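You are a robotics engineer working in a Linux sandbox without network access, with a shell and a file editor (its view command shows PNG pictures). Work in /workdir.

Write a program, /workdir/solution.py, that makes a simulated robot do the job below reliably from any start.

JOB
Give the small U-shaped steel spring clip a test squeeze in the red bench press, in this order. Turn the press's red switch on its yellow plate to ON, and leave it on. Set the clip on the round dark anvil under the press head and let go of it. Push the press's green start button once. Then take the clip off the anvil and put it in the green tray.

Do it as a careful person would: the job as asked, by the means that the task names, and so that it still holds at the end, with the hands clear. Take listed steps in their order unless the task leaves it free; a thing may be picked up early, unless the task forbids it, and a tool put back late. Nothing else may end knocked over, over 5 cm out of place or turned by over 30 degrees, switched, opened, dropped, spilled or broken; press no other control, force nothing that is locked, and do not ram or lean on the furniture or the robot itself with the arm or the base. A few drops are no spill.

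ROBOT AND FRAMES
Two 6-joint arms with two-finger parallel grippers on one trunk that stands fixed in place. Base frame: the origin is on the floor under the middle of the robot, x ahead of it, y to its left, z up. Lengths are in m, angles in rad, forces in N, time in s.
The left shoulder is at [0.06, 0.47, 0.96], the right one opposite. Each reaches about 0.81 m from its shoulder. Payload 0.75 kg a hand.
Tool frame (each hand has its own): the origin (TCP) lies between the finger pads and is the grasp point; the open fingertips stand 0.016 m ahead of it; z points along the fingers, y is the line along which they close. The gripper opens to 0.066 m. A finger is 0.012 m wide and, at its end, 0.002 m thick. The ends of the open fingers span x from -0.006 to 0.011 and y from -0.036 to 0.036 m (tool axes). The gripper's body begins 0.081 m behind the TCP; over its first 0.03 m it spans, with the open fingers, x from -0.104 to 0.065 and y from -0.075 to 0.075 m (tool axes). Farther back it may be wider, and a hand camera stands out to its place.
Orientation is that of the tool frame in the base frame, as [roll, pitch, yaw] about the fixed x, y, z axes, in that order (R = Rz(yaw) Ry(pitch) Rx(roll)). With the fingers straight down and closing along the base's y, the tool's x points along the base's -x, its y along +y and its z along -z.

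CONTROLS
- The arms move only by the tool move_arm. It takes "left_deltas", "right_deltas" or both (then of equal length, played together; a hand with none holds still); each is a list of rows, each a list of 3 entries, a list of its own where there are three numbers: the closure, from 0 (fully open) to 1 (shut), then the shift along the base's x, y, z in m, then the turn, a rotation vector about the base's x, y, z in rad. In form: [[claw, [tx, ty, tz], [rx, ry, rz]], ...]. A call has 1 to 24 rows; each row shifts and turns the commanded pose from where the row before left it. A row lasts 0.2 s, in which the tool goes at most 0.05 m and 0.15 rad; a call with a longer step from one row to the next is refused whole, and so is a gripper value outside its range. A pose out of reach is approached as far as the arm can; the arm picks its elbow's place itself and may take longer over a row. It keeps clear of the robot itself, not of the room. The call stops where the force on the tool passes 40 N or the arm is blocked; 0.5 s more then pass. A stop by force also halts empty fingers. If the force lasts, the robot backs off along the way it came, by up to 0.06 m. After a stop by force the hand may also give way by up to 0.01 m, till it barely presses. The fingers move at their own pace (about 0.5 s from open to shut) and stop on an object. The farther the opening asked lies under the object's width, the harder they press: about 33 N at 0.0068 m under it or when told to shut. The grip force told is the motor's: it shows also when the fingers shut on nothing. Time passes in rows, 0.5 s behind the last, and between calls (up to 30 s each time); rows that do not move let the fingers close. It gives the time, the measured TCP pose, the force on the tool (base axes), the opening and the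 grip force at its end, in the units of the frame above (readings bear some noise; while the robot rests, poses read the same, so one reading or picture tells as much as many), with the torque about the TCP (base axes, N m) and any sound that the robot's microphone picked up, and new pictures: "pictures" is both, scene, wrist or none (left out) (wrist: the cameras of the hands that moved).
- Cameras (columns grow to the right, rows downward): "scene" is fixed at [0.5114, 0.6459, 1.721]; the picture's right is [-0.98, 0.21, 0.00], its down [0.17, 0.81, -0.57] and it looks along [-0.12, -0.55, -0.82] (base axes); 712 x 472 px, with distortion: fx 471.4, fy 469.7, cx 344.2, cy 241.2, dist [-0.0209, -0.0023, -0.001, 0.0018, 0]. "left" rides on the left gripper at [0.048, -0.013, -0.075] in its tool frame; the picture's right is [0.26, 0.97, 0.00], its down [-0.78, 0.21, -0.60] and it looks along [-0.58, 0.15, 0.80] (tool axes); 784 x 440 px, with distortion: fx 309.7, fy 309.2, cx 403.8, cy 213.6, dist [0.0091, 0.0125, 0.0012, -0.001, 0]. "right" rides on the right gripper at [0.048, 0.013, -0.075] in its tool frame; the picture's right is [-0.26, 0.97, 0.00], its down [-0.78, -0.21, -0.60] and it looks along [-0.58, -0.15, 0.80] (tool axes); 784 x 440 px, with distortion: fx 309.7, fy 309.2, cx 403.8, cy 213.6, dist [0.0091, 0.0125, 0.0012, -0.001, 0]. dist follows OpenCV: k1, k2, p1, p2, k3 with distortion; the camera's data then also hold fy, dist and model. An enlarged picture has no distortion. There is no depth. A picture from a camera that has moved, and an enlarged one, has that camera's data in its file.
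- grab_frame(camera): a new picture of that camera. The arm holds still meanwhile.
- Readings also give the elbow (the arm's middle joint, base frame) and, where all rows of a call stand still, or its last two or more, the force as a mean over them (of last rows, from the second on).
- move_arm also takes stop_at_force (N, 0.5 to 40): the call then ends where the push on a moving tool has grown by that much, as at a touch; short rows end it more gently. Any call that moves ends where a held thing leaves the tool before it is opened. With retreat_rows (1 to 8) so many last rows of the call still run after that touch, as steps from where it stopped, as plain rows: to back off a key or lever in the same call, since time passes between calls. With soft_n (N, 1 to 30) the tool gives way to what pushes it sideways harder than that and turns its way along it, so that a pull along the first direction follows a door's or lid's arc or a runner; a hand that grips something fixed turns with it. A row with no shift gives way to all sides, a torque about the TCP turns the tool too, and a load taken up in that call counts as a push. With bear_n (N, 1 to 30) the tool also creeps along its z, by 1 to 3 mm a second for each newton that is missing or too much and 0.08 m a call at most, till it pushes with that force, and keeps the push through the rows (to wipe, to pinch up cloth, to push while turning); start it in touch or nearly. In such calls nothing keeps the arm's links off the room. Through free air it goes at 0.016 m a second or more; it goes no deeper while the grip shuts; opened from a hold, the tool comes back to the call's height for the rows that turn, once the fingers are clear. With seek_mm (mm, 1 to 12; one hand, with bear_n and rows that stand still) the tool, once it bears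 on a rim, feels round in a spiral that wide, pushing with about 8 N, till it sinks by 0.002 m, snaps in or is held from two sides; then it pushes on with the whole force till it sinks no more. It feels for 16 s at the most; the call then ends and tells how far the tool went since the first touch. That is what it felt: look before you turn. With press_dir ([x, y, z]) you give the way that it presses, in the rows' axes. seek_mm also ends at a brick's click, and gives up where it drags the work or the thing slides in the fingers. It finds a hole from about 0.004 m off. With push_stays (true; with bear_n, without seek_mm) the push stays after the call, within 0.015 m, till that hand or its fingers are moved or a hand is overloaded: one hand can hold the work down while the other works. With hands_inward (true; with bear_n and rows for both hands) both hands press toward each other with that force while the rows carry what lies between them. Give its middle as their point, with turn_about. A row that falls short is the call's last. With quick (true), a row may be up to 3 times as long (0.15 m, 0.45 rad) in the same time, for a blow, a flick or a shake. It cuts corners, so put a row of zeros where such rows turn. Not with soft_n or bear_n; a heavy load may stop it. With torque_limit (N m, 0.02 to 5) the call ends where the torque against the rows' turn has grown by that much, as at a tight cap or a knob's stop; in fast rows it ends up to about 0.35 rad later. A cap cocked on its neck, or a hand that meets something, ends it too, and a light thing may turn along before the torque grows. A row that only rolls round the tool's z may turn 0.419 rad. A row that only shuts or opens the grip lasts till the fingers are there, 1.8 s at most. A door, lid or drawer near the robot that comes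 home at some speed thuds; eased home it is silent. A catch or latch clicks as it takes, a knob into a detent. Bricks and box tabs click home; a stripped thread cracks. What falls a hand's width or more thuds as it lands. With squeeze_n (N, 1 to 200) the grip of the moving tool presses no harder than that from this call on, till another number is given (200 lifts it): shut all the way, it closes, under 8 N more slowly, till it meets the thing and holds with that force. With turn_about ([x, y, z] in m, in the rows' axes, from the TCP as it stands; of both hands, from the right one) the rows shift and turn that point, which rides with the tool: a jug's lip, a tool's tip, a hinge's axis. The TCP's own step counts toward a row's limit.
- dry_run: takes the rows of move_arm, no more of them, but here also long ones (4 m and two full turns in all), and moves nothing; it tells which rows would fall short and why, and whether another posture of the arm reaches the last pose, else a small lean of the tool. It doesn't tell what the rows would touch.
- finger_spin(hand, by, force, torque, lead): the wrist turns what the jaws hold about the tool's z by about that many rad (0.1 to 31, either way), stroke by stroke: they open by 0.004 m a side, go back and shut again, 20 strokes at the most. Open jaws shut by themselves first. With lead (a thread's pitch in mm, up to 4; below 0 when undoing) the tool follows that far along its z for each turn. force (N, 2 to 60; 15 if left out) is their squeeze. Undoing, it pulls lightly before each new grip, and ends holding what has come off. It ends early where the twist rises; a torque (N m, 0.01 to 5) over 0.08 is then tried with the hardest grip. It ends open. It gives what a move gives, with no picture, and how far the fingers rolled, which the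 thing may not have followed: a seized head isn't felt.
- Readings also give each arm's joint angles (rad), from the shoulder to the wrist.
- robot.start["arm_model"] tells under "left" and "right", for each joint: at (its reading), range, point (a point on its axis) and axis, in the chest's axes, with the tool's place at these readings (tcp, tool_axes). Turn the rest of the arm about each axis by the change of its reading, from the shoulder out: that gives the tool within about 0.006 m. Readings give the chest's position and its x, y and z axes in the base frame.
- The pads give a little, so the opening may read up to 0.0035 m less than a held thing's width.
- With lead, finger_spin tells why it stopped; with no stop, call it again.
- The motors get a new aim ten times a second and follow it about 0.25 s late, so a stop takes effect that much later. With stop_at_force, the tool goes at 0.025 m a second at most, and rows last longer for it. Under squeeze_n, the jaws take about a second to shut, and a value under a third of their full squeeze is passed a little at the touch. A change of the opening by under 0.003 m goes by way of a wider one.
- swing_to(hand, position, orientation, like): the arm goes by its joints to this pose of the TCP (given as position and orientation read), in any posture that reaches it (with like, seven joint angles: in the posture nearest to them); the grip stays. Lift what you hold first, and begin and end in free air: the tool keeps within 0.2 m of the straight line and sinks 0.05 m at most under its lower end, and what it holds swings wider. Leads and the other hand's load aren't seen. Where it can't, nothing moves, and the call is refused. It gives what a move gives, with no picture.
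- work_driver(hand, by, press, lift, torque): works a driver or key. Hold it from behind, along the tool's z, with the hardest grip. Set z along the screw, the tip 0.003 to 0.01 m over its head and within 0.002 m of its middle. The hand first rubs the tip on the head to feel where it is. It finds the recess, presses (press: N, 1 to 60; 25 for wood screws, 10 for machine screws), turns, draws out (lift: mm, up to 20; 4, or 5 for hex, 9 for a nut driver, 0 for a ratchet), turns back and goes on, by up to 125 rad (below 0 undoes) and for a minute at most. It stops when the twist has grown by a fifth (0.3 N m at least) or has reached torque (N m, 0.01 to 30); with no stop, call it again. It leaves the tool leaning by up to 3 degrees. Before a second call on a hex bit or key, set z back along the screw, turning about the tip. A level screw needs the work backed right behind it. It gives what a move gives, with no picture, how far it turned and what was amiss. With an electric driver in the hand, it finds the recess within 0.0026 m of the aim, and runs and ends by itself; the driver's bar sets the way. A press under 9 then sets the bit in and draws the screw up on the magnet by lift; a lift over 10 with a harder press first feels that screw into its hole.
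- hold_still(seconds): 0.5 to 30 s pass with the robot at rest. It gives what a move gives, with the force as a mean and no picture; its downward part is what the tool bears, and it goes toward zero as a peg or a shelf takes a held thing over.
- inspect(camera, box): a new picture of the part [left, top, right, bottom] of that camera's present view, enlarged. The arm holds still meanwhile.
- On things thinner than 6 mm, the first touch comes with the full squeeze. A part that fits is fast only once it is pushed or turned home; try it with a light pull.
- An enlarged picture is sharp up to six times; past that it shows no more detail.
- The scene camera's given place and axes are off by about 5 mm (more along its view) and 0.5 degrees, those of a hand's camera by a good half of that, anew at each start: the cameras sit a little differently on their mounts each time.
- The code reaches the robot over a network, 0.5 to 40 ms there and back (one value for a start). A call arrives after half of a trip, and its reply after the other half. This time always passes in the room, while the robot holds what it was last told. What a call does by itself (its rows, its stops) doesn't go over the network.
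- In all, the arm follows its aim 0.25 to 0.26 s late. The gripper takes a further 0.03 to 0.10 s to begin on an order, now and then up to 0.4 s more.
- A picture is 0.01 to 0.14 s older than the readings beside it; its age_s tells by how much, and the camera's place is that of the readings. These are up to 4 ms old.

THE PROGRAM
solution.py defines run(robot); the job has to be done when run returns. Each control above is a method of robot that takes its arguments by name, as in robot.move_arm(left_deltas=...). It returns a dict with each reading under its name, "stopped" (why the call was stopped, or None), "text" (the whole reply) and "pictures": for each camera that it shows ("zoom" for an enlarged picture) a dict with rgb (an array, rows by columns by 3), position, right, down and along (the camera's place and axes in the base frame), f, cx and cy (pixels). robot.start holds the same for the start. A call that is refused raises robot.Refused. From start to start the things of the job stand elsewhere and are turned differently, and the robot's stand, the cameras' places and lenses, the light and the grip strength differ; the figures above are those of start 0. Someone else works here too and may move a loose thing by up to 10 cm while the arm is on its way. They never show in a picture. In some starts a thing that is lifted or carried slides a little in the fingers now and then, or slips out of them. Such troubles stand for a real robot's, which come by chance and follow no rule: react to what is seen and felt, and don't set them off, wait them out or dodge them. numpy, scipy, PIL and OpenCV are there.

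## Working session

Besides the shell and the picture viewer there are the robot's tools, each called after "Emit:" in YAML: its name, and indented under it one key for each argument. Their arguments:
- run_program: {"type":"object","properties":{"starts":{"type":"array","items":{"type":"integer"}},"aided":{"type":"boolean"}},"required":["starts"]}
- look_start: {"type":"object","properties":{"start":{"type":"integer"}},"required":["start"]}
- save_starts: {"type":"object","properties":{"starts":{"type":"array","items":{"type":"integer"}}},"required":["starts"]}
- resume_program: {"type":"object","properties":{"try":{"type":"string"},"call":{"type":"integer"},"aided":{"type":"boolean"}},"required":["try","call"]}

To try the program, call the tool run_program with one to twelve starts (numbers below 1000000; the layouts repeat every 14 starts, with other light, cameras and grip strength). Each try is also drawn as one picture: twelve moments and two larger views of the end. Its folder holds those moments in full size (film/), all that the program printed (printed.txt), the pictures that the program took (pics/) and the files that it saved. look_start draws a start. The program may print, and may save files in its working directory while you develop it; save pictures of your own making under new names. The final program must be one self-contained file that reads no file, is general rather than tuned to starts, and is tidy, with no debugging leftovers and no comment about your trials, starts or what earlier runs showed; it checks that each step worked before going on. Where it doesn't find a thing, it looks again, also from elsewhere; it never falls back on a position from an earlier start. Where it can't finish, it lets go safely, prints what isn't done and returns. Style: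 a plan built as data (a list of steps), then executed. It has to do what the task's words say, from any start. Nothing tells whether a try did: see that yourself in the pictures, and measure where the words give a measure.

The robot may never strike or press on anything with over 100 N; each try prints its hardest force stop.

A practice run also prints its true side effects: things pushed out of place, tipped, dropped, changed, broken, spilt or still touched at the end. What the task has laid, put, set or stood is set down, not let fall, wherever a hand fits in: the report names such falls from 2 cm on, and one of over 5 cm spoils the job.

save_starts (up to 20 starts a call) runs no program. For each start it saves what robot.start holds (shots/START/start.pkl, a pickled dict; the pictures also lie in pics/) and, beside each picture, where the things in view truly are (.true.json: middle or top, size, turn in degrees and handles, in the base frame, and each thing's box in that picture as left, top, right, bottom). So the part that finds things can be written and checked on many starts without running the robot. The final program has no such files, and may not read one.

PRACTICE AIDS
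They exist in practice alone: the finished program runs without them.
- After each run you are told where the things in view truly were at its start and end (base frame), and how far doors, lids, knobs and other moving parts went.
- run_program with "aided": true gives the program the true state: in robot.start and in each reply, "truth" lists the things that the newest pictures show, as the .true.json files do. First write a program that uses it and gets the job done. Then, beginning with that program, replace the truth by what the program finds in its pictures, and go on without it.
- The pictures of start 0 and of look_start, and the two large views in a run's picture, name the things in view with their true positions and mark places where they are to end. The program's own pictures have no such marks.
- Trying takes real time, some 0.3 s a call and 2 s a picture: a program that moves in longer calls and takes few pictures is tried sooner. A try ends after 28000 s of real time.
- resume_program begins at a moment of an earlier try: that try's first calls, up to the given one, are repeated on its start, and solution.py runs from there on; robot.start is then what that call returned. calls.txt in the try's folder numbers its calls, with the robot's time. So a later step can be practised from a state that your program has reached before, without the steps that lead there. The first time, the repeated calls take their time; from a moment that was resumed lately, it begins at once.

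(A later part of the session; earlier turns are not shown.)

```bash
cd /workdir; ls; wc -l parts/*; cat dev/build.sh; cat parts/1_shapes.py
```

```text
__pycache__
dev
parts
pics
runs
shots
solution.py
start0
  235 parts/1_shapes.py
  184 parts/2_arm.py
  302 parts/3_view.py
  316 parts/4_cell.py
  194 parts/5_plan.py
  347 parts/6_job.py
 1578 total
#!/bin/bash
# build.sh [footer]: joins the parts into solution.py; core.py is the importable copy
cd /workdir; cat parts/[0-9]*.py > dev/core.py; cp dev/core.py solution.py
if [ -n "$1" ]; then cat dev/$1 >> solution.py; fi
python3 -m py_compile solution.py
"""Test-squeeze a U-shaped spring clip in a bench press, then put it in the tray.

The press, the tray and the clip are found by fitting their shapes to camera pictures.
The same fits tell how far each arm's true joint angles lie from their readings.
Grips and paths are chosen against a model of the cell, and each step is checked.
"""
import copy
import itertools
from collections import namedtuple
from contextlib import suppress

import cv2
import numpy as np
from numpy.linalg import inv, norm
from scipy.sparse import csr_matrix
from scipy.sparse.csgraph import dijkstra
from scipy.spatial import ConvexHull
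from scipy.spatial.distance import cdist
from scipy.spatial.transform import Rotation

cv2.setNumThreads(1)


class Trouble(Exception):
    """An attempt did not work; it may be made again."""


# ---------------------------------------------------------------- poses and solids

X, Y, Z = range(3)
deg = np.radians


def pose(rotation=np.eye(3), position=(0, 0, 0)):
    """Homogeneous transform; both arguments may be stacks."""
    rotation, position = np.asarray(rotation), np.asarray(position)
    out = np.zeros(np.broadcast_shapes(rotation.shape[:-2], position.shape[:-1]) + (4, 4))
    out[..., :3, :3], out[..., :3, 3], out[..., 3, 3] = rotation, position, 1
    return out


def shift(x=0.0, y=0.0, z=0.0):
    return pose(position=np.stack(np.broadcast_arrays(x, y, z), -1))


def turn(axis, angle):
    i, j = (axis + 1) % 3, (axis + 2) % 3
    out = np.zeros(np.shape(angle) + (4, 4))
    out[..., axis, axis] = out[..., 3, 3] = 1
    out[..., i, i] = out[..., j, j] = np.cos(angle)
    out[..., j, i], out[..., i, j] = np.sin(angle), -np.sin(angle)
    return out


def twist(v):
    """Transform from a shift and a rotation vector."""
    v = np.array(v, float)
    return pose(Rotation.from_rotvec(v[..., 3:]).as_matrix(), v[..., :3])


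def difference(a, b):
    """Shift and rotation vector, in base axes, that lead from pose a to pose b."""
    rotation = b[..., :3, :3] @ np.swapaxes(a[..., :3, :3], -1, -2)
    return b[..., :3, 3] - a[..., :3, 3], Rotation.from_matrix(rotation).as_rotvec()


def pointing(heading, dip, roll=0.0):
    """Tool orientation with the fingers on a heading, dipped below the level."""
    return turn(Z, heading) @ turn(Y, np.pi / 2 + np.asarray(dip)) @ turn(Z, roll)


def apply(transform, points):
    return np.asarray(points) @ np.swapaxes(transform[..., :3, :3], -1, -2) + transform[..., None, :3, 3]


def unit(v):
    return v / (norm(v, axis=-1, keepdims=True) + 1e-12)


def grid(*axes):
    """All combinations of the values given, as one flat array for each axis."""
    return [a.ravel() for a in np.meshgrid(*axes, indexing="ij")]


def box(low, high, bevel=0.0):
    middle, half = np.add(low, high) / 2, np.abs(np.subtract(high, low)) / 2
    signs = np.array(list(itertools.product((-1, 1), repeat=3)))
    if not bevel:
        return middle + signs * half
    return np.vstack([middle + signs * (half - bevel * (1 - e)) for e in np.eye(3)])


def lathe(origin, axis, *rings, sides=24):
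    """Points of a round body, from (height, radius) rings about an axis."""
    a = np.arange(sides) * 2 * np.pi / sides
    return origin + np.vstack([np.roll(np.c_[np.full(sides, h), r * np.cos(a), r * np.sin(a)], axis, 1)
                               for h, r in rings])


def prism(corners, y0, y1):
    return np.array([(x, y, z) for x, z in corners for y in (y0, y1)])


def beads(edges, gap):
    """Points along line segments, and the number of the segment that each lies on."""
    counts = np.ceil(norm(edges[:, 1] - edges[:, 0], axis=1) / gap).astype(int)
    index = np.repeat(np.arange(len(edges)), counts)
    t = ((np.cumsum(counts)[index] - np.arange(len(index)) - 0.5) / counts[index])[:, None]
    return edges[index, 0] * (1 - t) + edges[index, 1] * t, index


GREY, RED, YELLOW, GREEN, UNSURE = range(5)
CHROMA = np.array([(0, 0), (1, 0.05), (0.3, 1.2), (-0.9, 0.6), (0, 0)])     # red - green, green - blue


class Solid:
    """A convex body of one colour."""

    def __init__(self, points, colour=GREY):
        self.points, self.colour = np.asarray(points, float), colour
        hull = ConvexHull(self.points)
        eq = hull.equations
        self.planes = eq[np.unique(eq.round(6) + 0.0, axis=0, return_index=True)[1]]
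        creases = np.array([(i, j, *(set(hull.simplices[i]) & set(hull.simplices[j])))
                            for i, others in enumerate(hull.neighbors) for j in others
                            if i < j and eq[i, :3] @ eq[j, :3] < 0.9999])
        self.faces, self.edges = eq[creases[:, :2]], self.points[creases[:, 2:]]
        self.low, self.high = self.points.min(0), self.points.max(0)
        self.middle = (self.low + self.high) / 2
        self.radius = norm(self.points - self.middle, axis=1).max()


def box_distance(solids, points):
    """Signed distance to the bounding box of some solids."""
    low, high = np.min([s.low for s in solids], 0).tolist(), np.max([s.high for s in solids], 0).tolist()
    x, y, z = (np.maximum(low[i] - points[..., i], points[..., i] - high[i]) for i in (X, Y, Z))
    outside = np.sqrt(np.maximum(x, 0) ** 2 + np.maximum(y, 0) ** 2 + np.maximum(z, 0) ** 2)
    return outside + np.minimum(np.maximum(np.maximum(x, y), z), 0)


def first_hit(solids, eye, rays):
    """For each ray: how many ray lengths away it first meets a solid, and which (-1: none)."""
    depth, index = np.full(len(rays), np.inf), np.full(len(rays), -1)
    directions = np.ascontiguousarray(unit(rays).T)
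    for i, solid in enumerate(solids):
        to_middle, outside = solid.middle - eye, solid.planes @ (*eye, 1) + 1e-12
        near = np.flatnonzero(np.einsum("k,kn", to_middle, directions) ** 2 > to_middle @ to_middle - solid.radius ** 2)
        closing = np.einsum("pk,kn->pn", -solid.planes[:, :3] / outside[:, None], directions[:, near])
        enter, leave = closing[outside > 0].min(0, initial=1e9), closing[outside <= 0].max(0, initial=1e-9)
        hit = (enter > leave) & (enter * depth[near] > 1)       # these are inverse distances
        depth[near[hit]], index[near[hit]] = 1 / enter[hit], i
    return depth / norm(rays, axis=1), index


# ---------------------------------------------------------------- shapes of the things

# The press's frame lies on the middle of the anvil's top, with x from its front to its column.
BENCH, DECK, ANVIL_RADIUS = -0.1, -0.02, 0.04
SWITCH = np.array([-0.132, 0.065, -0.06])       # middle of the bar's front
SWITCH_ON = deg(45)                             # the bar's angle from upright, clockwise
BUTTON = np.array([-0.112, -0.005, -0.067])     # middle of its face
COUNTER = np.array([-0.104, -0.07, -0.058])
PRESS_BODY = Solid(box((-0.1005, -0.11, BENCH), (0.26, 0.11, -0.0195), 0.0085), RED)
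PRESS_FRAME = [
    PRESS_BODY,
    Solid(box((-0.079, -0.132, BENCH), (0.261, 0.132, -0.097)), RED),                       # foot
    Solid(box((0.13, -0.04, DECK), (0.251, 0.04, 0.231), 0.01), RED),                       # column
    Solid(box((-0.04, -0.04, 0.14), (0.14, 0.04, 0.231), 0.01), RED),                       # head
    Solid(lathe(0, Z, (0.231, 0.055), (0.37, 0.055))),                                      # cylinder
    Solid(lathe(0, Z, (DECK, 0.0397), (-0.001, 0.0397), (0, 0.0387), sides=40)),            # anvil
    Solid(box((-0.1014, 0.0253, -0.099), (-0.0995, 0.1047, -0.021)), YELLOW),               # plate
    Solid(box(COUNTER - (0, 0.031, 0.0145), COUNTER + (0.004, 0.031, 0.0145)))]
RAM = Solid(lathe(0, Z, (0.0558, 0.005), (0.0688, 0.011), (0.14, 0.011), sides=16))
KNOB = Solid(lathe(SWITCH, X, (0.0235, 0.018), (0.0306, 0.018)), RED)
BAR = Solid(lathe(SWITCH, X, (0, 0.0185), (0.0235, 0.0185)), UNSURE)                        # all it sweeps
CAP = Solid(lathe(BUTTON, X, (0, 0.0096), (0.001, 0.0106), (0.008, 0.0106), sides=16), GREEN)
BEZEL = Solid(lathe(BUTTON, X, (0.008, 0.0125), (0.012, 0.0125), sides=16))
PRESS = PRESS_FRAME + [RAM, KNOB, BAR, CAP, BEZEL]

# The tray's frame lies under the middle of its floor.
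TRAY_HALF, TRAY_WALL, TRAY_FLOOR = np.array([0.155, 0.105, 0.07]), 0.011, 0.004
TRAY = [Solid(box((-0.151, -0.101, 0), (0.151, 0.101, 0.065)), GREEN),
        Solid(box((-0.155, -0.105, 0.062), TRAY_HALF), GREEN),                              # rim
        Solid(box((-0.155, -0.105, 0), (0.155, 0.105, 0.006)), GREEN)]                      # foot
TRAY_WALLS = [Solid(box(TRAY_HALF * (s, s, 0), (s * TRAY_HALF[0] - s * dx, s * TRAY_HALF[1] - s * dy, TRAY_HALF[2])))
              for s in (1, -1) for dx, dy in ((TRAY_WALL, 2 * TRAY_HALF[1]), (2 * TRAY_HALF[0], TRAY_WALL))]

# The clip's frame lies in its middle, with y from the short leg to the long one and z toward its open end.
CLIP_HALF, SHEET, SHORT_LEG_TOP = np.array([0.009, 0.0218, 0.021]), 0.0025, 0.015
CLIP_BOX = Solid(box(-CLIP_HALF, CLIP_HALF), UNSURE)
CLIP_SHEETS = np.array([(-CLIP_HALF, CLIP_HALF * (1, 1, -1) + (0, 0, SHEET)),
                        (-CLIP_HALF, (CLIP_HALF[X], SHEET - CLIP_HALF[Y], SHORT_LEG_TOP)),
                        (CLIP_HALF * (-1, 1, -1) - (0, SHEET, 0), CLIP_HALF)])


def clip_edges():
    a, b, c = CLIP_HALF
    side = [(b - SHEET, SHEET - c), (b - SHEET, c), (b, c), (b, -c)]
    profile = side + [(-y, min(z, SHORT_LEG_TOP)) for y, z in side[::-1]]
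    rims = [((x, *p), (x, *q)) for x in (a, -a) for p, q in zip(profile, np.roll(profile, 1, 0))]
    return np.array(rims + [((a, *p), (-a, *p)) for p in profile])


CLIP_EDGES = clip_edges()

# The ways the clip can lie: on its base, on either edge, on either leg, on the ends of its legs.
UPRIGHT, ON_EDGE = 0, 1
RESTS = np.array([shift(z=-apply(lie, CLIP_EDGES[:, 0])[:, Z].min()) @ lie for lie in (
    np.eye(4), turn(Y, deg(90)), turn(Y, deg(-90)), turn(X, deg(90)), turn(X, deg(-90)), turn(X, deg(172)))])

# The hand, in its tool frame. A finger is given as it lies when the grip is shut.
OPEN = 0.066
FINGERTIP = np.array([0.003, 0, 0.0167])
FINGER_END = np.vstack([prism([(-0.002, 0.0167), (0.008, 0.0167)], 0, 0.0018),
                        prism([(-0.0165, -0.025)], 0.004, 0.016), prism([(0.0165, -0.025)], 0.004, 0.02)])
FINGER = np.vstack([FINGER_END[:4], box((-0.027, 0.005, -0.04), (0.03, 0.025, -0.053)),
                    box((-0.018, 0.01, -0.08), (0.018, 0.03, -0.081))])
HAND_PARTS = [box((-0.022, -0.076, -0.081), (0.022, 0.076, -0.108)),
              prism([(0.04, -0.08), (0.055, -0.07), (0.065, -0.083), (0.049, -0.093)], -0.024, 0.024),
              prism([(-0.106, -0.099), (-0.116, -0.122), (-0.073, -0.14), (-0.059, -0.118)], -0.025, 0.025),
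              box((-0.07, -0.015, -0.113), (0.035, 0.015, -0.14))]


def skin(parts):
    """Points on the corners and along the edges of convex parts."""
    return np.vstack([np.vstack([p, beads(Solid(p).edges, 0.016)[0]]) for p in parts])


HAND_SKIN, FINGER_SKIN, CLIP_SKIN = skin(HAND_PARTS), skin([FINGER]), beads(CLIP_EDGES, 0.02)[0]


def both_fingers(finger, opening):
    return [(finger + (0, opening / 2, 0)) * (1, side, 1) for side in (1, -1)]
```

```bash
cd /workdir; cat parts/2_arm.py parts/3_view.py
```

```text
# ---------------------------------------------------------------- the arms

JOINTS = [0, 1, 3, 4, 5, 6]                     # the third of the seven is fixed
PLAY = deg([0.15, 0.3, 0.7, 0.2, 0.2, 0.15])    # about how far friction lets a joint trail its command
PLAY_BY_REACH = deg([0, 2.1, 0, 0, 0, 0])       # and how much more for each metre that the wrist is held out
NEARLY = deg([0.1, 0.12, 0.15, 0.3, 0.25, 0.4])
ROW_SHIFT, ROW_TURN, MAX_ROWS = 0.048, 0.14, 24
FAST, STEADY, SLOW = 0.04, 0.02, 0.008          # metres a row


class Arm:
    """Kinematics of one arm, and moves that make up for its joints' friction.

    Joint angles are the true ones: the readings plus the errors in the belief."""

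    def __init__(self, robot, side, belief):
        self.robot, self.side, self.belief = robot, side, belief
        model = robot.start["arm_model"][side]
        points = np.add(model["point"], robot.start["chest position"])
        self.shoulder, self.sense = points[1], np.sign(model["axis"][0][2])
        upper = points[3] - points[1]
        self.upper, self.fore = norm(upper), norm(points[5] - points[3])
        self.hand = norm(np.subtract(model["tcp"], model["point"][5]))
        yaw = self.sense * model["at"][0]
        self.lean = np.arctan2(upper @ (np.cos(yaw), np.sin(yaw), 0), upper[2]) - model["at"][1]
        self.low, self.high = np.array(model["range"])[JOINTS].T
        self.note(robot.start)
        self.command = self.reading                 # the joint angles last asked for
        self.droop = np.zeros(6)                    # where a joint would rest, seen from its command
        self.stickiness = np.ones(6)                # each joint's play, as a multiple of the usual
        self.closure = 0.0
        self.held, self.width = None, 0.0           # pose of the clip in the tool frame, and its width there
        self.sore = []                              # postures in which there was trouble
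        self.lens = inv(View(robot.start["pictures"][side]).told) @ self.forward(self.reading)
        self.lens_error, self.finger_pictures = np.eye(4), []
        self.last_look = None                       # joint angles at the last picture
        self.sounds = []

    def note(self, reply):
        side = self.side
        rotation = Rotation.from_euler("xyz", reply[side + "_orientation"]).as_matrix()
        self.reading = self.solve(pose(rotation, reply[side + "_position"]))
        told = np.array(reply[side + "_joint angles"])[JOINTS]
        if not np.abs(self.reading - told).max() < 0.02:
            self.reading = told
        self.opening = reply[side + "_gripper_width"]

    @property
    def joints(self):
        return self.reading + self.belief[self.side]

    @property
    def tool(self):
        return self.forward(self.joints)

    def links(self, q):
        """Elbow and wrist points."""
        yaw = self.sense * q[..., 0]

        def link(pitch):
            return np.stack([np.sin(pitch) * np.cos(yaw), np.sin(pitch) * np.sin(yaw), np.cos(pitch)], -1)
        elbow = self.shoulder + self.upper * link(q[..., 1] + self.lean)
        return elbow, elbow + self.fore * link(q[..., 1] + q[..., 2])

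    def forward(self, q):
        s = self.sense
        return (pose(position=self.links(q)[1]) @ turn(Z, s * q[..., 0]) @ turn(Y, q[..., 1] + q[..., 2])
                @ turn(Z, s * q[..., 3]) @ turn(Y, q[..., 4]) @ turn(Z, s * q[..., 5]) @ shift(z=self.hand))

    def solve(self, tool):
        """Joint angles with the elbow up and the wrist bent forward; NaN where out of reach."""
        wrist = tool[..., :3, 3] - self.hand * tool[..., :3, 2] - self.shoulder
        yaw, span = np.arctan2(wrist[..., 1], wrist[..., 0]), norm(wrist, axis=-1)
        with np.errstate(invalid="ignore"):
            bend = np.arccos((span ** 2 - self.upper ** 2 - self.fore ** 2) / (2 * self.upper * self.fore))
        pitch = np.arccos(wrist[..., 2] / span) - np.arctan2(self.fore * np.sin(bend),
                                                             self.upper + self.fore * np.cos(bend))
        rest = turn(Y, -pitch - bend) @ turn(Z, -yaw) @ tool
        return np.stack([self.sense * yaw, pitch - self.lean, bend + self.lean,
                         self.sense * np.arctan2(rest[..., 1, 2], rest[..., 0, 2]),
                         np.arccos(np.clip(rest[..., 2, 2], -1, 1)),
                         self.sense * np.arctan2(rest[..., 2, 1], -rest[..., 2, 0])], -1)

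    def strain(self, q):
        """Cost of a posture: it grows near joint limits, a straight elbow and a straight wrist."""
        room = np.stack([np.minimum(q - self.low, self.high - q).min(-1) - 0.13,
                         q[..., 2] - self.lean - 0.28, q[..., 4] - 0.22, 1.75 - np.abs(q[..., 0])], -1)
        cost = (np.maximum(1 - room / (0.3, 0.5, 0.55, 0.1), 0) ** 2 * (1, 1, 3, 1)).sum(-1)
        cost = cost + sum(np.exp(-((q - sore) ** 2).sum(-1) / 0.1) for sore in self.sore)
        return np.where((room > 0).all(-1), cost, np.inf)

    def line(self, goal, start=None):
        """Postures that take the tool straight to a pose."""
        start = self.tool if start is None else start
        move, spin = difference(start, goal)
        t = np.linspace(0, 1, int(max(norm(move) / 0.01, norm(spin) / 0.05)) + 2)[1:, None]
        rotations = Rotation.from_rotvec(t * spin).as_matrix() @ start[:3, :3]
        return self.solve(pose(rotations, start[:3, 3] + t * move))

    def paced(self, path, pace):
        """A path of postures cut into rows, easing in and out."""
        path = np.vstack([np.linspace(a, b, 12, endpoint=False) for a, b in zip(path, path[1:])] + [path[-1]])
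        tools = self.forward(path)
        move, spin = difference(tools[:-1], tools[1:])
        effort = np.maximum(norm(move, axis=1), np.abs(np.diff(path, axis=0)).max(1) * 0.25) / pace
        rows = np.r_[0, np.cumsum(np.maximum(effort, norm(spin, axis=1) * 0.3 / pace) + 1e-9)]
        t = np.linspace(0, 1, int(rows[-1] * 1.2) + 2)[1:]
        t = t - 0.1 * np.sin(2 * np.pi * t) / np.pi
        return np.stack([np.interp(t * rows[-1], rows, column) for column in path.T], -1)

    def usual_play(self, q):
        return PLAY + PLAY_BY_REACH * norm((self.links(q)[1] - self.shoulder)[:2])

    def follow(self, path, pace, touching=False):
        """Go through postures. Each joint is led by its play; play and droop are learnt in free air."""
        path = np.atleast_2d(path)
        if not np.isfinite(path).all():
            raise Trouble("a pose is out of reach")
        aims = self.paced(np.vstack([self.joints, path]), pace) - self.belief[self.side]
        short, old_lag = np.abs(aims - self.reading).max() < 0.05, self.reading - self.command
        lead = old_lead = np.clip((self.droop - old_lag) / (self.stickiness * self.usual_play(self.reading)), -1, 1)
        commands = []
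        for aim, step in zip(aims, np.diff(aims, axis=0, prepend=[self.reading])):
            usual = self.usual_play(aim)
            lead = np.clip(lead + step / (0.1 * usual), -1, 1)
            commands.append(aim - self.droop + lead * self.stickiness * usual)
        self.send(commands)
        if not touching:
            lag = self.reading - self.command
            felt = np.clip((old_lag - lag) / (lead - old_lead + 1e-9) / usual, 0.65, 1.4)
            self.stickiness = np.where(short & (np.abs(lead - old_lead) > 1.5), felt, self.stickiness)
            play = self.stickiness * usual
            droop = np.clip(self.droop, lag - play, lag + play)
            self.droop = np.clip(np.where(np.abs(lead) > 0.99, lag + lead * play, droop), -0.12, 0.12)
        if norm(difference(self.tool, self.forward(path[-1]))[0]) > 0.05:
            raise Trouble("the arm did not get there")

    def send(self, commands):
        rows, last = [], self.command
        for command in commands:
            move, spin = difference(self.forward(last), self.forward(command))
            count = int(max(norm(move) / ROW_SHIFT, norm(spin) / ROW_TURN)) + 1
            rows += [[self.closure, (move / count).tolist(), (spin / count).tolist()]] * count
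            last = command
        self.command = last
        for chunk in np.array_split(np.arange(len(rows)), -(-len(rows) // MAX_ROWS)):
            try:
                reply = self.robot.move_arm(**{self.side + "_deltas": [rows[i] for i in chunk]})
            except self.robot.Refused as refusal:
                self.command = self.reading - self.droop
                raise Trouble(f"a move was refused ({refusal})") from None
            self.note(reply)
            self.sounds += [reply["heard"]] if reply.get("heard") else []
            if reply["stopped"]:
                self.command, self.droop = self.reading, np.zeros(6)
                raise Trouble(f"the {self.side} arm was {reply['stopped']}")
            if self.held is not None and not self.grips(self.width):
                raise Trouble("the clip has slipped")

    def grips(self, width):
        return -0.005 < self.opening - width < 0.004

    def settle(self, goal, tolerance):
        """Correct what is left between the tool and a pose; joints that are nearly there stay."""
        aim = self.solve(goal)
        for _ in range(4):
            move, spin = difference(self.tool, goal)
            if norm(move) < tolerance and norm(spin) < 10 * tolerance:
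                break
            self.follow(np.where(np.abs(aim - self.joints) < NEARLY, self.joints, aim), SLOW)

    def reach(self, goal, tolerance=0.0025):
        self.follow(self.line(goal), SLOW)
        self.settle(goal, tolerance)

    def glide(self, *goals):
        """Go slowly along straight lines from pose to pose."""
        self.follow(np.vstack([self.line(goal, start) for goal, start in zip(goals, (None, *goals))]), SLOW)

    def grip(self, opening):
        self.closure = float(np.clip(1 - opening / OPEN, 0, 1))
        self.send([self.command] * 2)


# ---------------------------------------------------------------- pictures and fits

class View:
    """An undistorted picture with its camera. Transforms given to it lead into the camera's frame."""

    def __init__(self, picture):
        self.focus = np.array([picture["f"], picture.get("fy", picture["f"])])
        self.centre = np.array([picture["cx"], picture["cy"]])
        self.rgb = np.ascontiguousarray(picture["rgb"])
        self.size = np.array(self.rgb.shape[1::-1])
        if picture.get("dist") is not None:
            matrix = np.vstack([np.c_[np.diag(self.focus), self.centre], (0, 0, 1)])
            maps = cv2.initUndistortRectifyMap(matrix, np.asarray(picture["dist"], float), None, matrix,
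                                               tuple(self.size.tolist()), cv2.CV_32FC1)
            self.rgb = cv2.remap(self.rgb, *maps, cv2.INTER_CUBIC, borderMode=cv2.BORDER_REPLICATE)
        axes = np.array([picture["right"], picture["down"], picture["along"]]).T
        self.told = pose(Rotation.from_matrix(axes).as_matrix(), picture["position"])
        self.smooth = cv2.GaussianBlur(self.rgb.astype(np.float32), (0, 0), 0.8)
        red, green, blue = cv2.split(self.smooth)
        self.grey, self.chroma = (red + green + blue) / 3, cv2.merge([red - green, green - blue])
        warm, yellowish = (red - green) / (self.grey + 15), (green - blue) / (self.grey + 15)
        self.colours = np.select([warm < -0.3, yellowish > 0.6, warm > 0.35], [GREEN, YELLOW, RED], GREY)
        self.hidden = np.zeros(self.grey.shape, np.uint8)
        self.slope, steepest = np.zeros_like(self.chroma), np.zeros_like(self.grey)
        for channel in (red, green, blue):
            slope = [cv2.Sobel(channel, cv2.CV_32F, i, 1 - i, scale=1 / 8) for i in (1, 0)]
            steepest = np.maximum(steepest, cv2.magnitude(*slope))
            cv2.copyTo(cv2.merge(slope), np.uint8(cv2.magnitude(*slope) >= steepest), self.slope)
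        self.grain = max(1.0, 2.2 * float(np.percentile(steepest[::2, ::2], 35)))

    def pixels(self, points):
        return points[..., :2] / np.maximum(points[..., 2:], 1e-3) * self.focus + self.centre

    def rays(self, pixels):
        return np.concatenate([(pixels - self.centre) / self.focus, np.ones_like(pixels[..., :1])], -1)

    def at(self, image, pixels):
        """The nearest pixels' values."""
        index = np.clip(np.rint(pixels), 0, self.size - 1).astype(int)
        return image[index[..., 1], index[..., 0]]

    def sample(self, image, pixels):
        """Interpolated values on a two-dimensional array of pixels."""
        return cv2.remap(image, np.clip(pixels, -9, 9999).astype(np.float32), None, cv2.INTER_LINEAR,
                         borderMode=cv2.BORDER_REPLICATE)

    def shows(self, pixels):
        return ((pixels > 2) & (pixels < self.size - 3)).all(-1) & (self.at(self.hidden, pixels) == 0)

    def hide(self, points, margin):
        """Leave a convex body, and a margin of pixels round it, out of all fits."""
        points = points[points[:, 2] > 0.004]
        if len(points) > 2:
            hull = cv2.convexHull(np.clip(self.pixels(points), -9999, 9999).astype(np.int32))
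            cv2.fillConvexPoly(self.hidden, hull, 1)
            cv2.polylines(self.hidden, [hull], True, 1, 2 * margin)

    def without(self, solids, transform, margin):
        other = copy.copy(self)
        other.hidden = self.hidden.copy()
        for solid in solids:
            other.hide(apply(transform, solid.points), margin)
        return other

    def normals(self, transform, points, directions):
        """Pixels of points on lines, and the lines' normals in the picture."""
        pixels = self.pixels(apply(transform, points))
        along = self.pixels(apply(transform, points + 1e-4 * directions)) - pixels
        return pixels, unit(along[..., ::-1] * (1, -1))


def strongest(view, pixels, normals, reach, response, least):
    """Where a response peaks within reach along each normal, and whether it clearly does."""
    if not len(pixels):
        return pixels, np.zeros(0, bool)
    steps = np.arange(-reach - 1, reach + 2)
    track = pixels[:, None] + steps[:, None] * normals[:, None]
    value = response(track)
    peaks = (value[:, 1:-1] >= value[:, :-2]) & (value[:, 1:-1] > value[:, 2:]) & view.shows(track[:, 1:-1])
    best = (value[:, 1:-1] * peaks * np.exp(-0.5 * (steps[1:-1] / reach) ** 2)).argmax(1)
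    rows = np.arange(len(best))
    a, b, c = (value[rows, best + k] for k in range(3))
    offset = steps[best + 1] + np.clip(0.5 * (a - c) / np.minimum(a - 2 * b + c, -1e-6), -0.5, 0.5)
    return pixels + offset[:, None] * normals, peaks[rows, best] & (b > least)


def silhouette(view, solids, transform):
    """Visible points where one colour of a model borders on another, with outward normals and both colours."""
    eye = inv(transform)[:3, 3]
    front = [s.faces[..., :3] @ eye + s.faces[..., 3] > 0 for s in solids]
    rims = [s.edges[f[:, 0] != f[:, 1]] for s, f in zip(solids, front)]
    owner, edges = np.repeat(np.arange(len(solids)), [len(r) for r in rims]), np.vstack(rims)
    points, index = beads(edges, 5 * norm(edges.mean(1) - eye, axis=1) / view.focus[0])
    seen = apply(transform, points)
    keep = (seen[:, 2] > 0.02) & view.shows(view.pixels(seen))
    points, owner, along = points[keep], owner[index[keep]], unit(edges[:, 1] - edges[:, 0])[index[keep]]
    rays = points - eye
    outward = np.sign((np.cross(along, rays) * (points - np.array([s.points.mean(0) for s in solids])[owner])).sum(1))
    along = along * outward[:, None]
    pixel = np.cross(along, rays) / norm(np.cross(along, unit(rays)), axis=1, keepdims=True) / view.focus[0]
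    colours = np.array([s.colour for s in solids] + [GREY])
    beside = np.vstack([rays + k * pixel for k in (-2.5, -0.2, 0.3, 2.5)])
    deep, inner, outer, far = np.split(first_hit(solids, eye, beside)[1], 4)
    inside, outside = colours[deep], colours[far]
    keep = (inner == owner) & (inside == colours[owner]) & (outside == colours[outer]) & (inside != outside)
    keep &= (inside != UNSURE) & (outside != UNSURE)
    return points[keep], *view.normals(transform, points[keep], along[keep]), inside[keep], outside[keep]


def colour_borders(view, solids):
    """Matcher that pairs a model's colour borders with those in the picture."""
    def match(transform, reach):
        points, pixels, normals, inside, outside = silhouette(view, solids, transform)
        contrast = unit(CHROMA[inside] - CHROMA[outside])

        def response(track):
            inner, outer = (view.sample(view.chroma, track + side * normals[:, None]) for side in (-1, 1))
            return np.einsum("ntk,nk->nt", inner - outer, contrast)
        return points, normals, *strongest(view, pixels, normals, reach, response, 10)
    return match


def finger_borders(view, opening):
    """Matcher for the dark ends of the fingers."""
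    ends = [Solid(f, RED) for f in both_fingers(FINGER_END, opening)]

    def match(transform, reach):
        points, pixels, normals = silhouette(view, ends, transform)[:3]
        keep = points[:, 2] > FINGER_END[:, 2].min() + 1e-4
        points, pixels, normals = points[keep], pixels[keep], normals[keep]

        def response(track):
            inner = view.sample(view.grey, track - normals[:, None])
            return (view.sample(view.grey, track + normals[:, None]) - inner) * (inner < 110)
        return points, normals, *strongest(view, pixels, normals, reach, response, 16)
    return match


def clip_outline(view, transform, gap):
    """Visible points on the clip's edges, so far apart as seen, with their pixels and the edges' normals."""
    eye, spans = inv(transform)[:3, 3], CLIP_EDGES[:, 1] - CLIP_EDGES[:, 0]
    points, index = beads(CLIP_EDGES, gap / (norm(np.cross(unit(spans), unit(eye)), axis=1) + 1e-3))
    t = (CLIP_SHEETS[:, :, None] + np.array([1e-5, -1e-5])[:, None, None] - points) / (eye - points + 1e-12)
    free = ~(np.maximum(t.min(1).max(-1), 0) < t.max(1).min(-1)).any(0)
    points, (pixels, normals) = points[free], view.normals(transform, points[free], unit(spans)[index[free]])
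    cells = np.rint(pixels * norm(eye) / (0.8 * gap * view.focus)) @ (8, 80000) + octant(normals)
    apart = np.unique(cells, return_index=True)[1]
    return points[apart], pixels[apart], normals[apart]


def octant(normals):
    return np.rint(np.arctan2(normals[:, 1], normals[:, 0]) * 8 / np.pi).astype(int) % 8


def clip_borders(view):
    """Matcher for the clip's edges, which may be lighter or darker than what lies behind them."""
    def match(transform, reach):
        points, pixels, normals = clip_outline(view, transform, 0.002)
        keep = view.shows(pixels)
        points, pixels, normals = points[keep], pixels[keep], normals[keep]

        def response(track):
            slope = view.sample(view.slope, track)
            return np.sqrt(np.maximum(sharpness(slope, normals[:, None]), 0))
        return points, normals, *strongest(view, pixels, normals, reach, response, np.sqrt(view.grain))
    return match


def sharpness(slope, normal):
    """How much steeper a picture is across an edge than along it."""
    across = slope[..., 0] * normal[..., 0] + slope[..., 1] * normal[..., 1]
    along = slope[..., 0] * normal[..., 1] - slope[..., 1] * normal[..., 0]
    return np.abs(across) - 1.5 * np.abs(along)


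def edge_maps(view, slack):
    """For eight directions: where an edge lies within some pixels, less what chance would give."""
    maps = []
    for angle in np.arange(8) * np.pi / 8:
        edge = np.clip(sharpness(view.slope, np.array([np.cos(angle), np.sin(angle)], np.float32))
                       / view.grain - 0.7, 0, 2) * (view.hidden == 0) / 2
        edge = cv2.blur(edge.astype(np.float32), (3, 3))
        near = cv2.dilate(edge, np.ones((int(slack) + 1,) * 2))
        near = cv2.GaussianBlur(near, (0, 0), slack / 2)
        near -= 0.7 * cv2.blur(near, (int(20 * slack),) * 2)
        maps.append(np.pad(near[1:-1, 1:-1], 1))
    return np.array(maps)


def clip_scores(view, maps, transforms, offsets):
    """How well the clip's edges lie on the picture's, for each transform shifted by each offset."""
    scores = []
    for transform in transforms:
        points, _, normals = clip_outline(view, transform, 0.008)
        x, y, z = np.float32(apply(transform, points).T)[:, None] + np.float32(offsets.T)[..., None]
        column, row = (np.clip(v / z * float(f) + float(c + 0.5), 0, n - 1).astype(np.int32)
                       for v, f, c, n in zip((x, y), view.focus, view.centre, view.size.tolist()))
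        scores.append(maps[octant(normals), row, column].sum(1) / np.sqrt(len(points)))
    return np.array(scores)


def climb(score, steps, halvings):
    """Pattern search from zero for the highest score."""
    here = np.zeros(len(steps))
    best = score(here)
    for level in range(halvings + 1):
        for _ in range(12):
            start = best
            for move in np.vstack([np.diag(steps), -np.diag(steps)]) / 2 ** level:
                value = score(here + move)
                if value > best:
                    here, best = here + move, value
            if best == start:
                break
    return here


def overlay(view, solids, transform, moved, steps):
    """Move a model roughly onto its colours in the picture."""
    rays = view.rays(np.stack(grid(*(np.arange(-60.0, n + 60, 8) for n in view.size)), -1))
    colours = np.array([s.colour for s in solids] + [GREY])
    for _ in range(3):
        back = inv(transform)
        depth, index = first_hit(solids, back[:3, 3], rays @ transform[:3, :3])
        if (index >= 0).sum() < 10:
            break
        points = apply(back, rays * np.where(index >= 0, depth, np.median(depth[index >= 0]))[:, None])
        keep = (colours[index] != UNSURE) & (np.min([box_distance([s], points) for s in solids], 0) < 0.12)
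        points, expected = points[keep], colours[index[keep]]
        weight = (np.bincount(expected, minlength=UNSURE) + 40.0) ** -0.5 * np.isin(range(UNSURE), colours[:-1])
        weight[GREY] = 0

        def score(v):
            pixels = view.pixels(apply(moved(transform, v), points))
            seen = view.at(view.colours, pixels)
            return np.where(seen == expected, weight[seen], -0.7 * np.maximum(weight[seen], weight[expected])
                            )[view.shows(pixels)].sum() / (weight[expected].sum() + 1e-9)
        transform = moved(transform, climb(score, np.array(steps), 4))
    return transform


Fit = namedtuple("Fit", "mean cov share count")     # the share of so many edge points that lie as they should


class Belief:
    """A joint Gaussian over named groups of unknowns."""

    def __init__(self, **sigmas):
        ends = np.cumsum([len(s) for s in sigmas.values()])
        self.slots = {name: slice(end - len(s), end) for (name, s), end in zip(sigmas.items(), ends)}
        self.mean, self.cov = np.zeros(ends[-1]), np.diag(np.concatenate(list(sigmas.values())) ** 2)

    def __getitem__(self, name):
        return self.mean[..., self.slots[name]]

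    def widen(self, name, sigma):
        slot = self.slots[name]
        self.cov[slot, slot] += np.diag(np.square(sigma))

    def reset(self, name, mean, sigma):
        slot = self.slots[name]
        self.mean[slot], self.cov[slot], self.cov[:, slot] = mean, 0, 0
        self.widen(name, sigma)

    def restarted(self, name, mean, sigma):
        """A copy in which one group begins anew."""
        other = copy.deepcopy(self)
        other.reset(name, mean, sigma)
        return other

    def adopt(self, fit):
        self.mean, self.cov = fit.mean, fit.cov

    def fit(self, view, place, match, reaches, guess=None, tolerance=1.3):
        """The belief as it would be after fitting edges; place(belief) gives the model's transform."""
        prior, stiffness = self.mean, inv(self.cov)
        trial = copy.copy(self)

        def placed(mean):
            trial.mean = mean
            return place(trial)
        mean = prior.copy()
        for reach in reaches:
            transform = placed(mean)
            points, normals, targets, found = match(transform if guess is None else guess, reach)
            if found.sum() < 8:
                return Fit(prior, self.cov, 0.0, len(points))

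            def misses(transform):
                return ((view.pixels(apply(transform, points)) - targets) * normals).sum(-1)
            start, at_start = mean, misses(transform)
            slopes = (misses(placed(mean + 1e-5 * np.eye(len(mean)))) - at_start).T / 1e-5
            miss = at_start if guess is None else misses(guess)
            for spread in (reach / 2, reach / 3, reach / 4, reach / 4):
                weight = found / (1 + (miss / max(spread, 0.7)) ** 2) ** 2 * min(0.3, 40 / found.sum())
                information = stiffness + np.einsum("ni,nj->ij", slopes, weight[:, None] * slopes)
                mean = start - np.linalg.solve(information, (weight * at_start) @ slopes + stiffness @ (start - prior))
                miss = at_start + slopes @ (mean - start)
            guess = None
        return Fit(mean, inv(information), (found & (np.abs(miss) < tolerance)).mean(), len(points))
```

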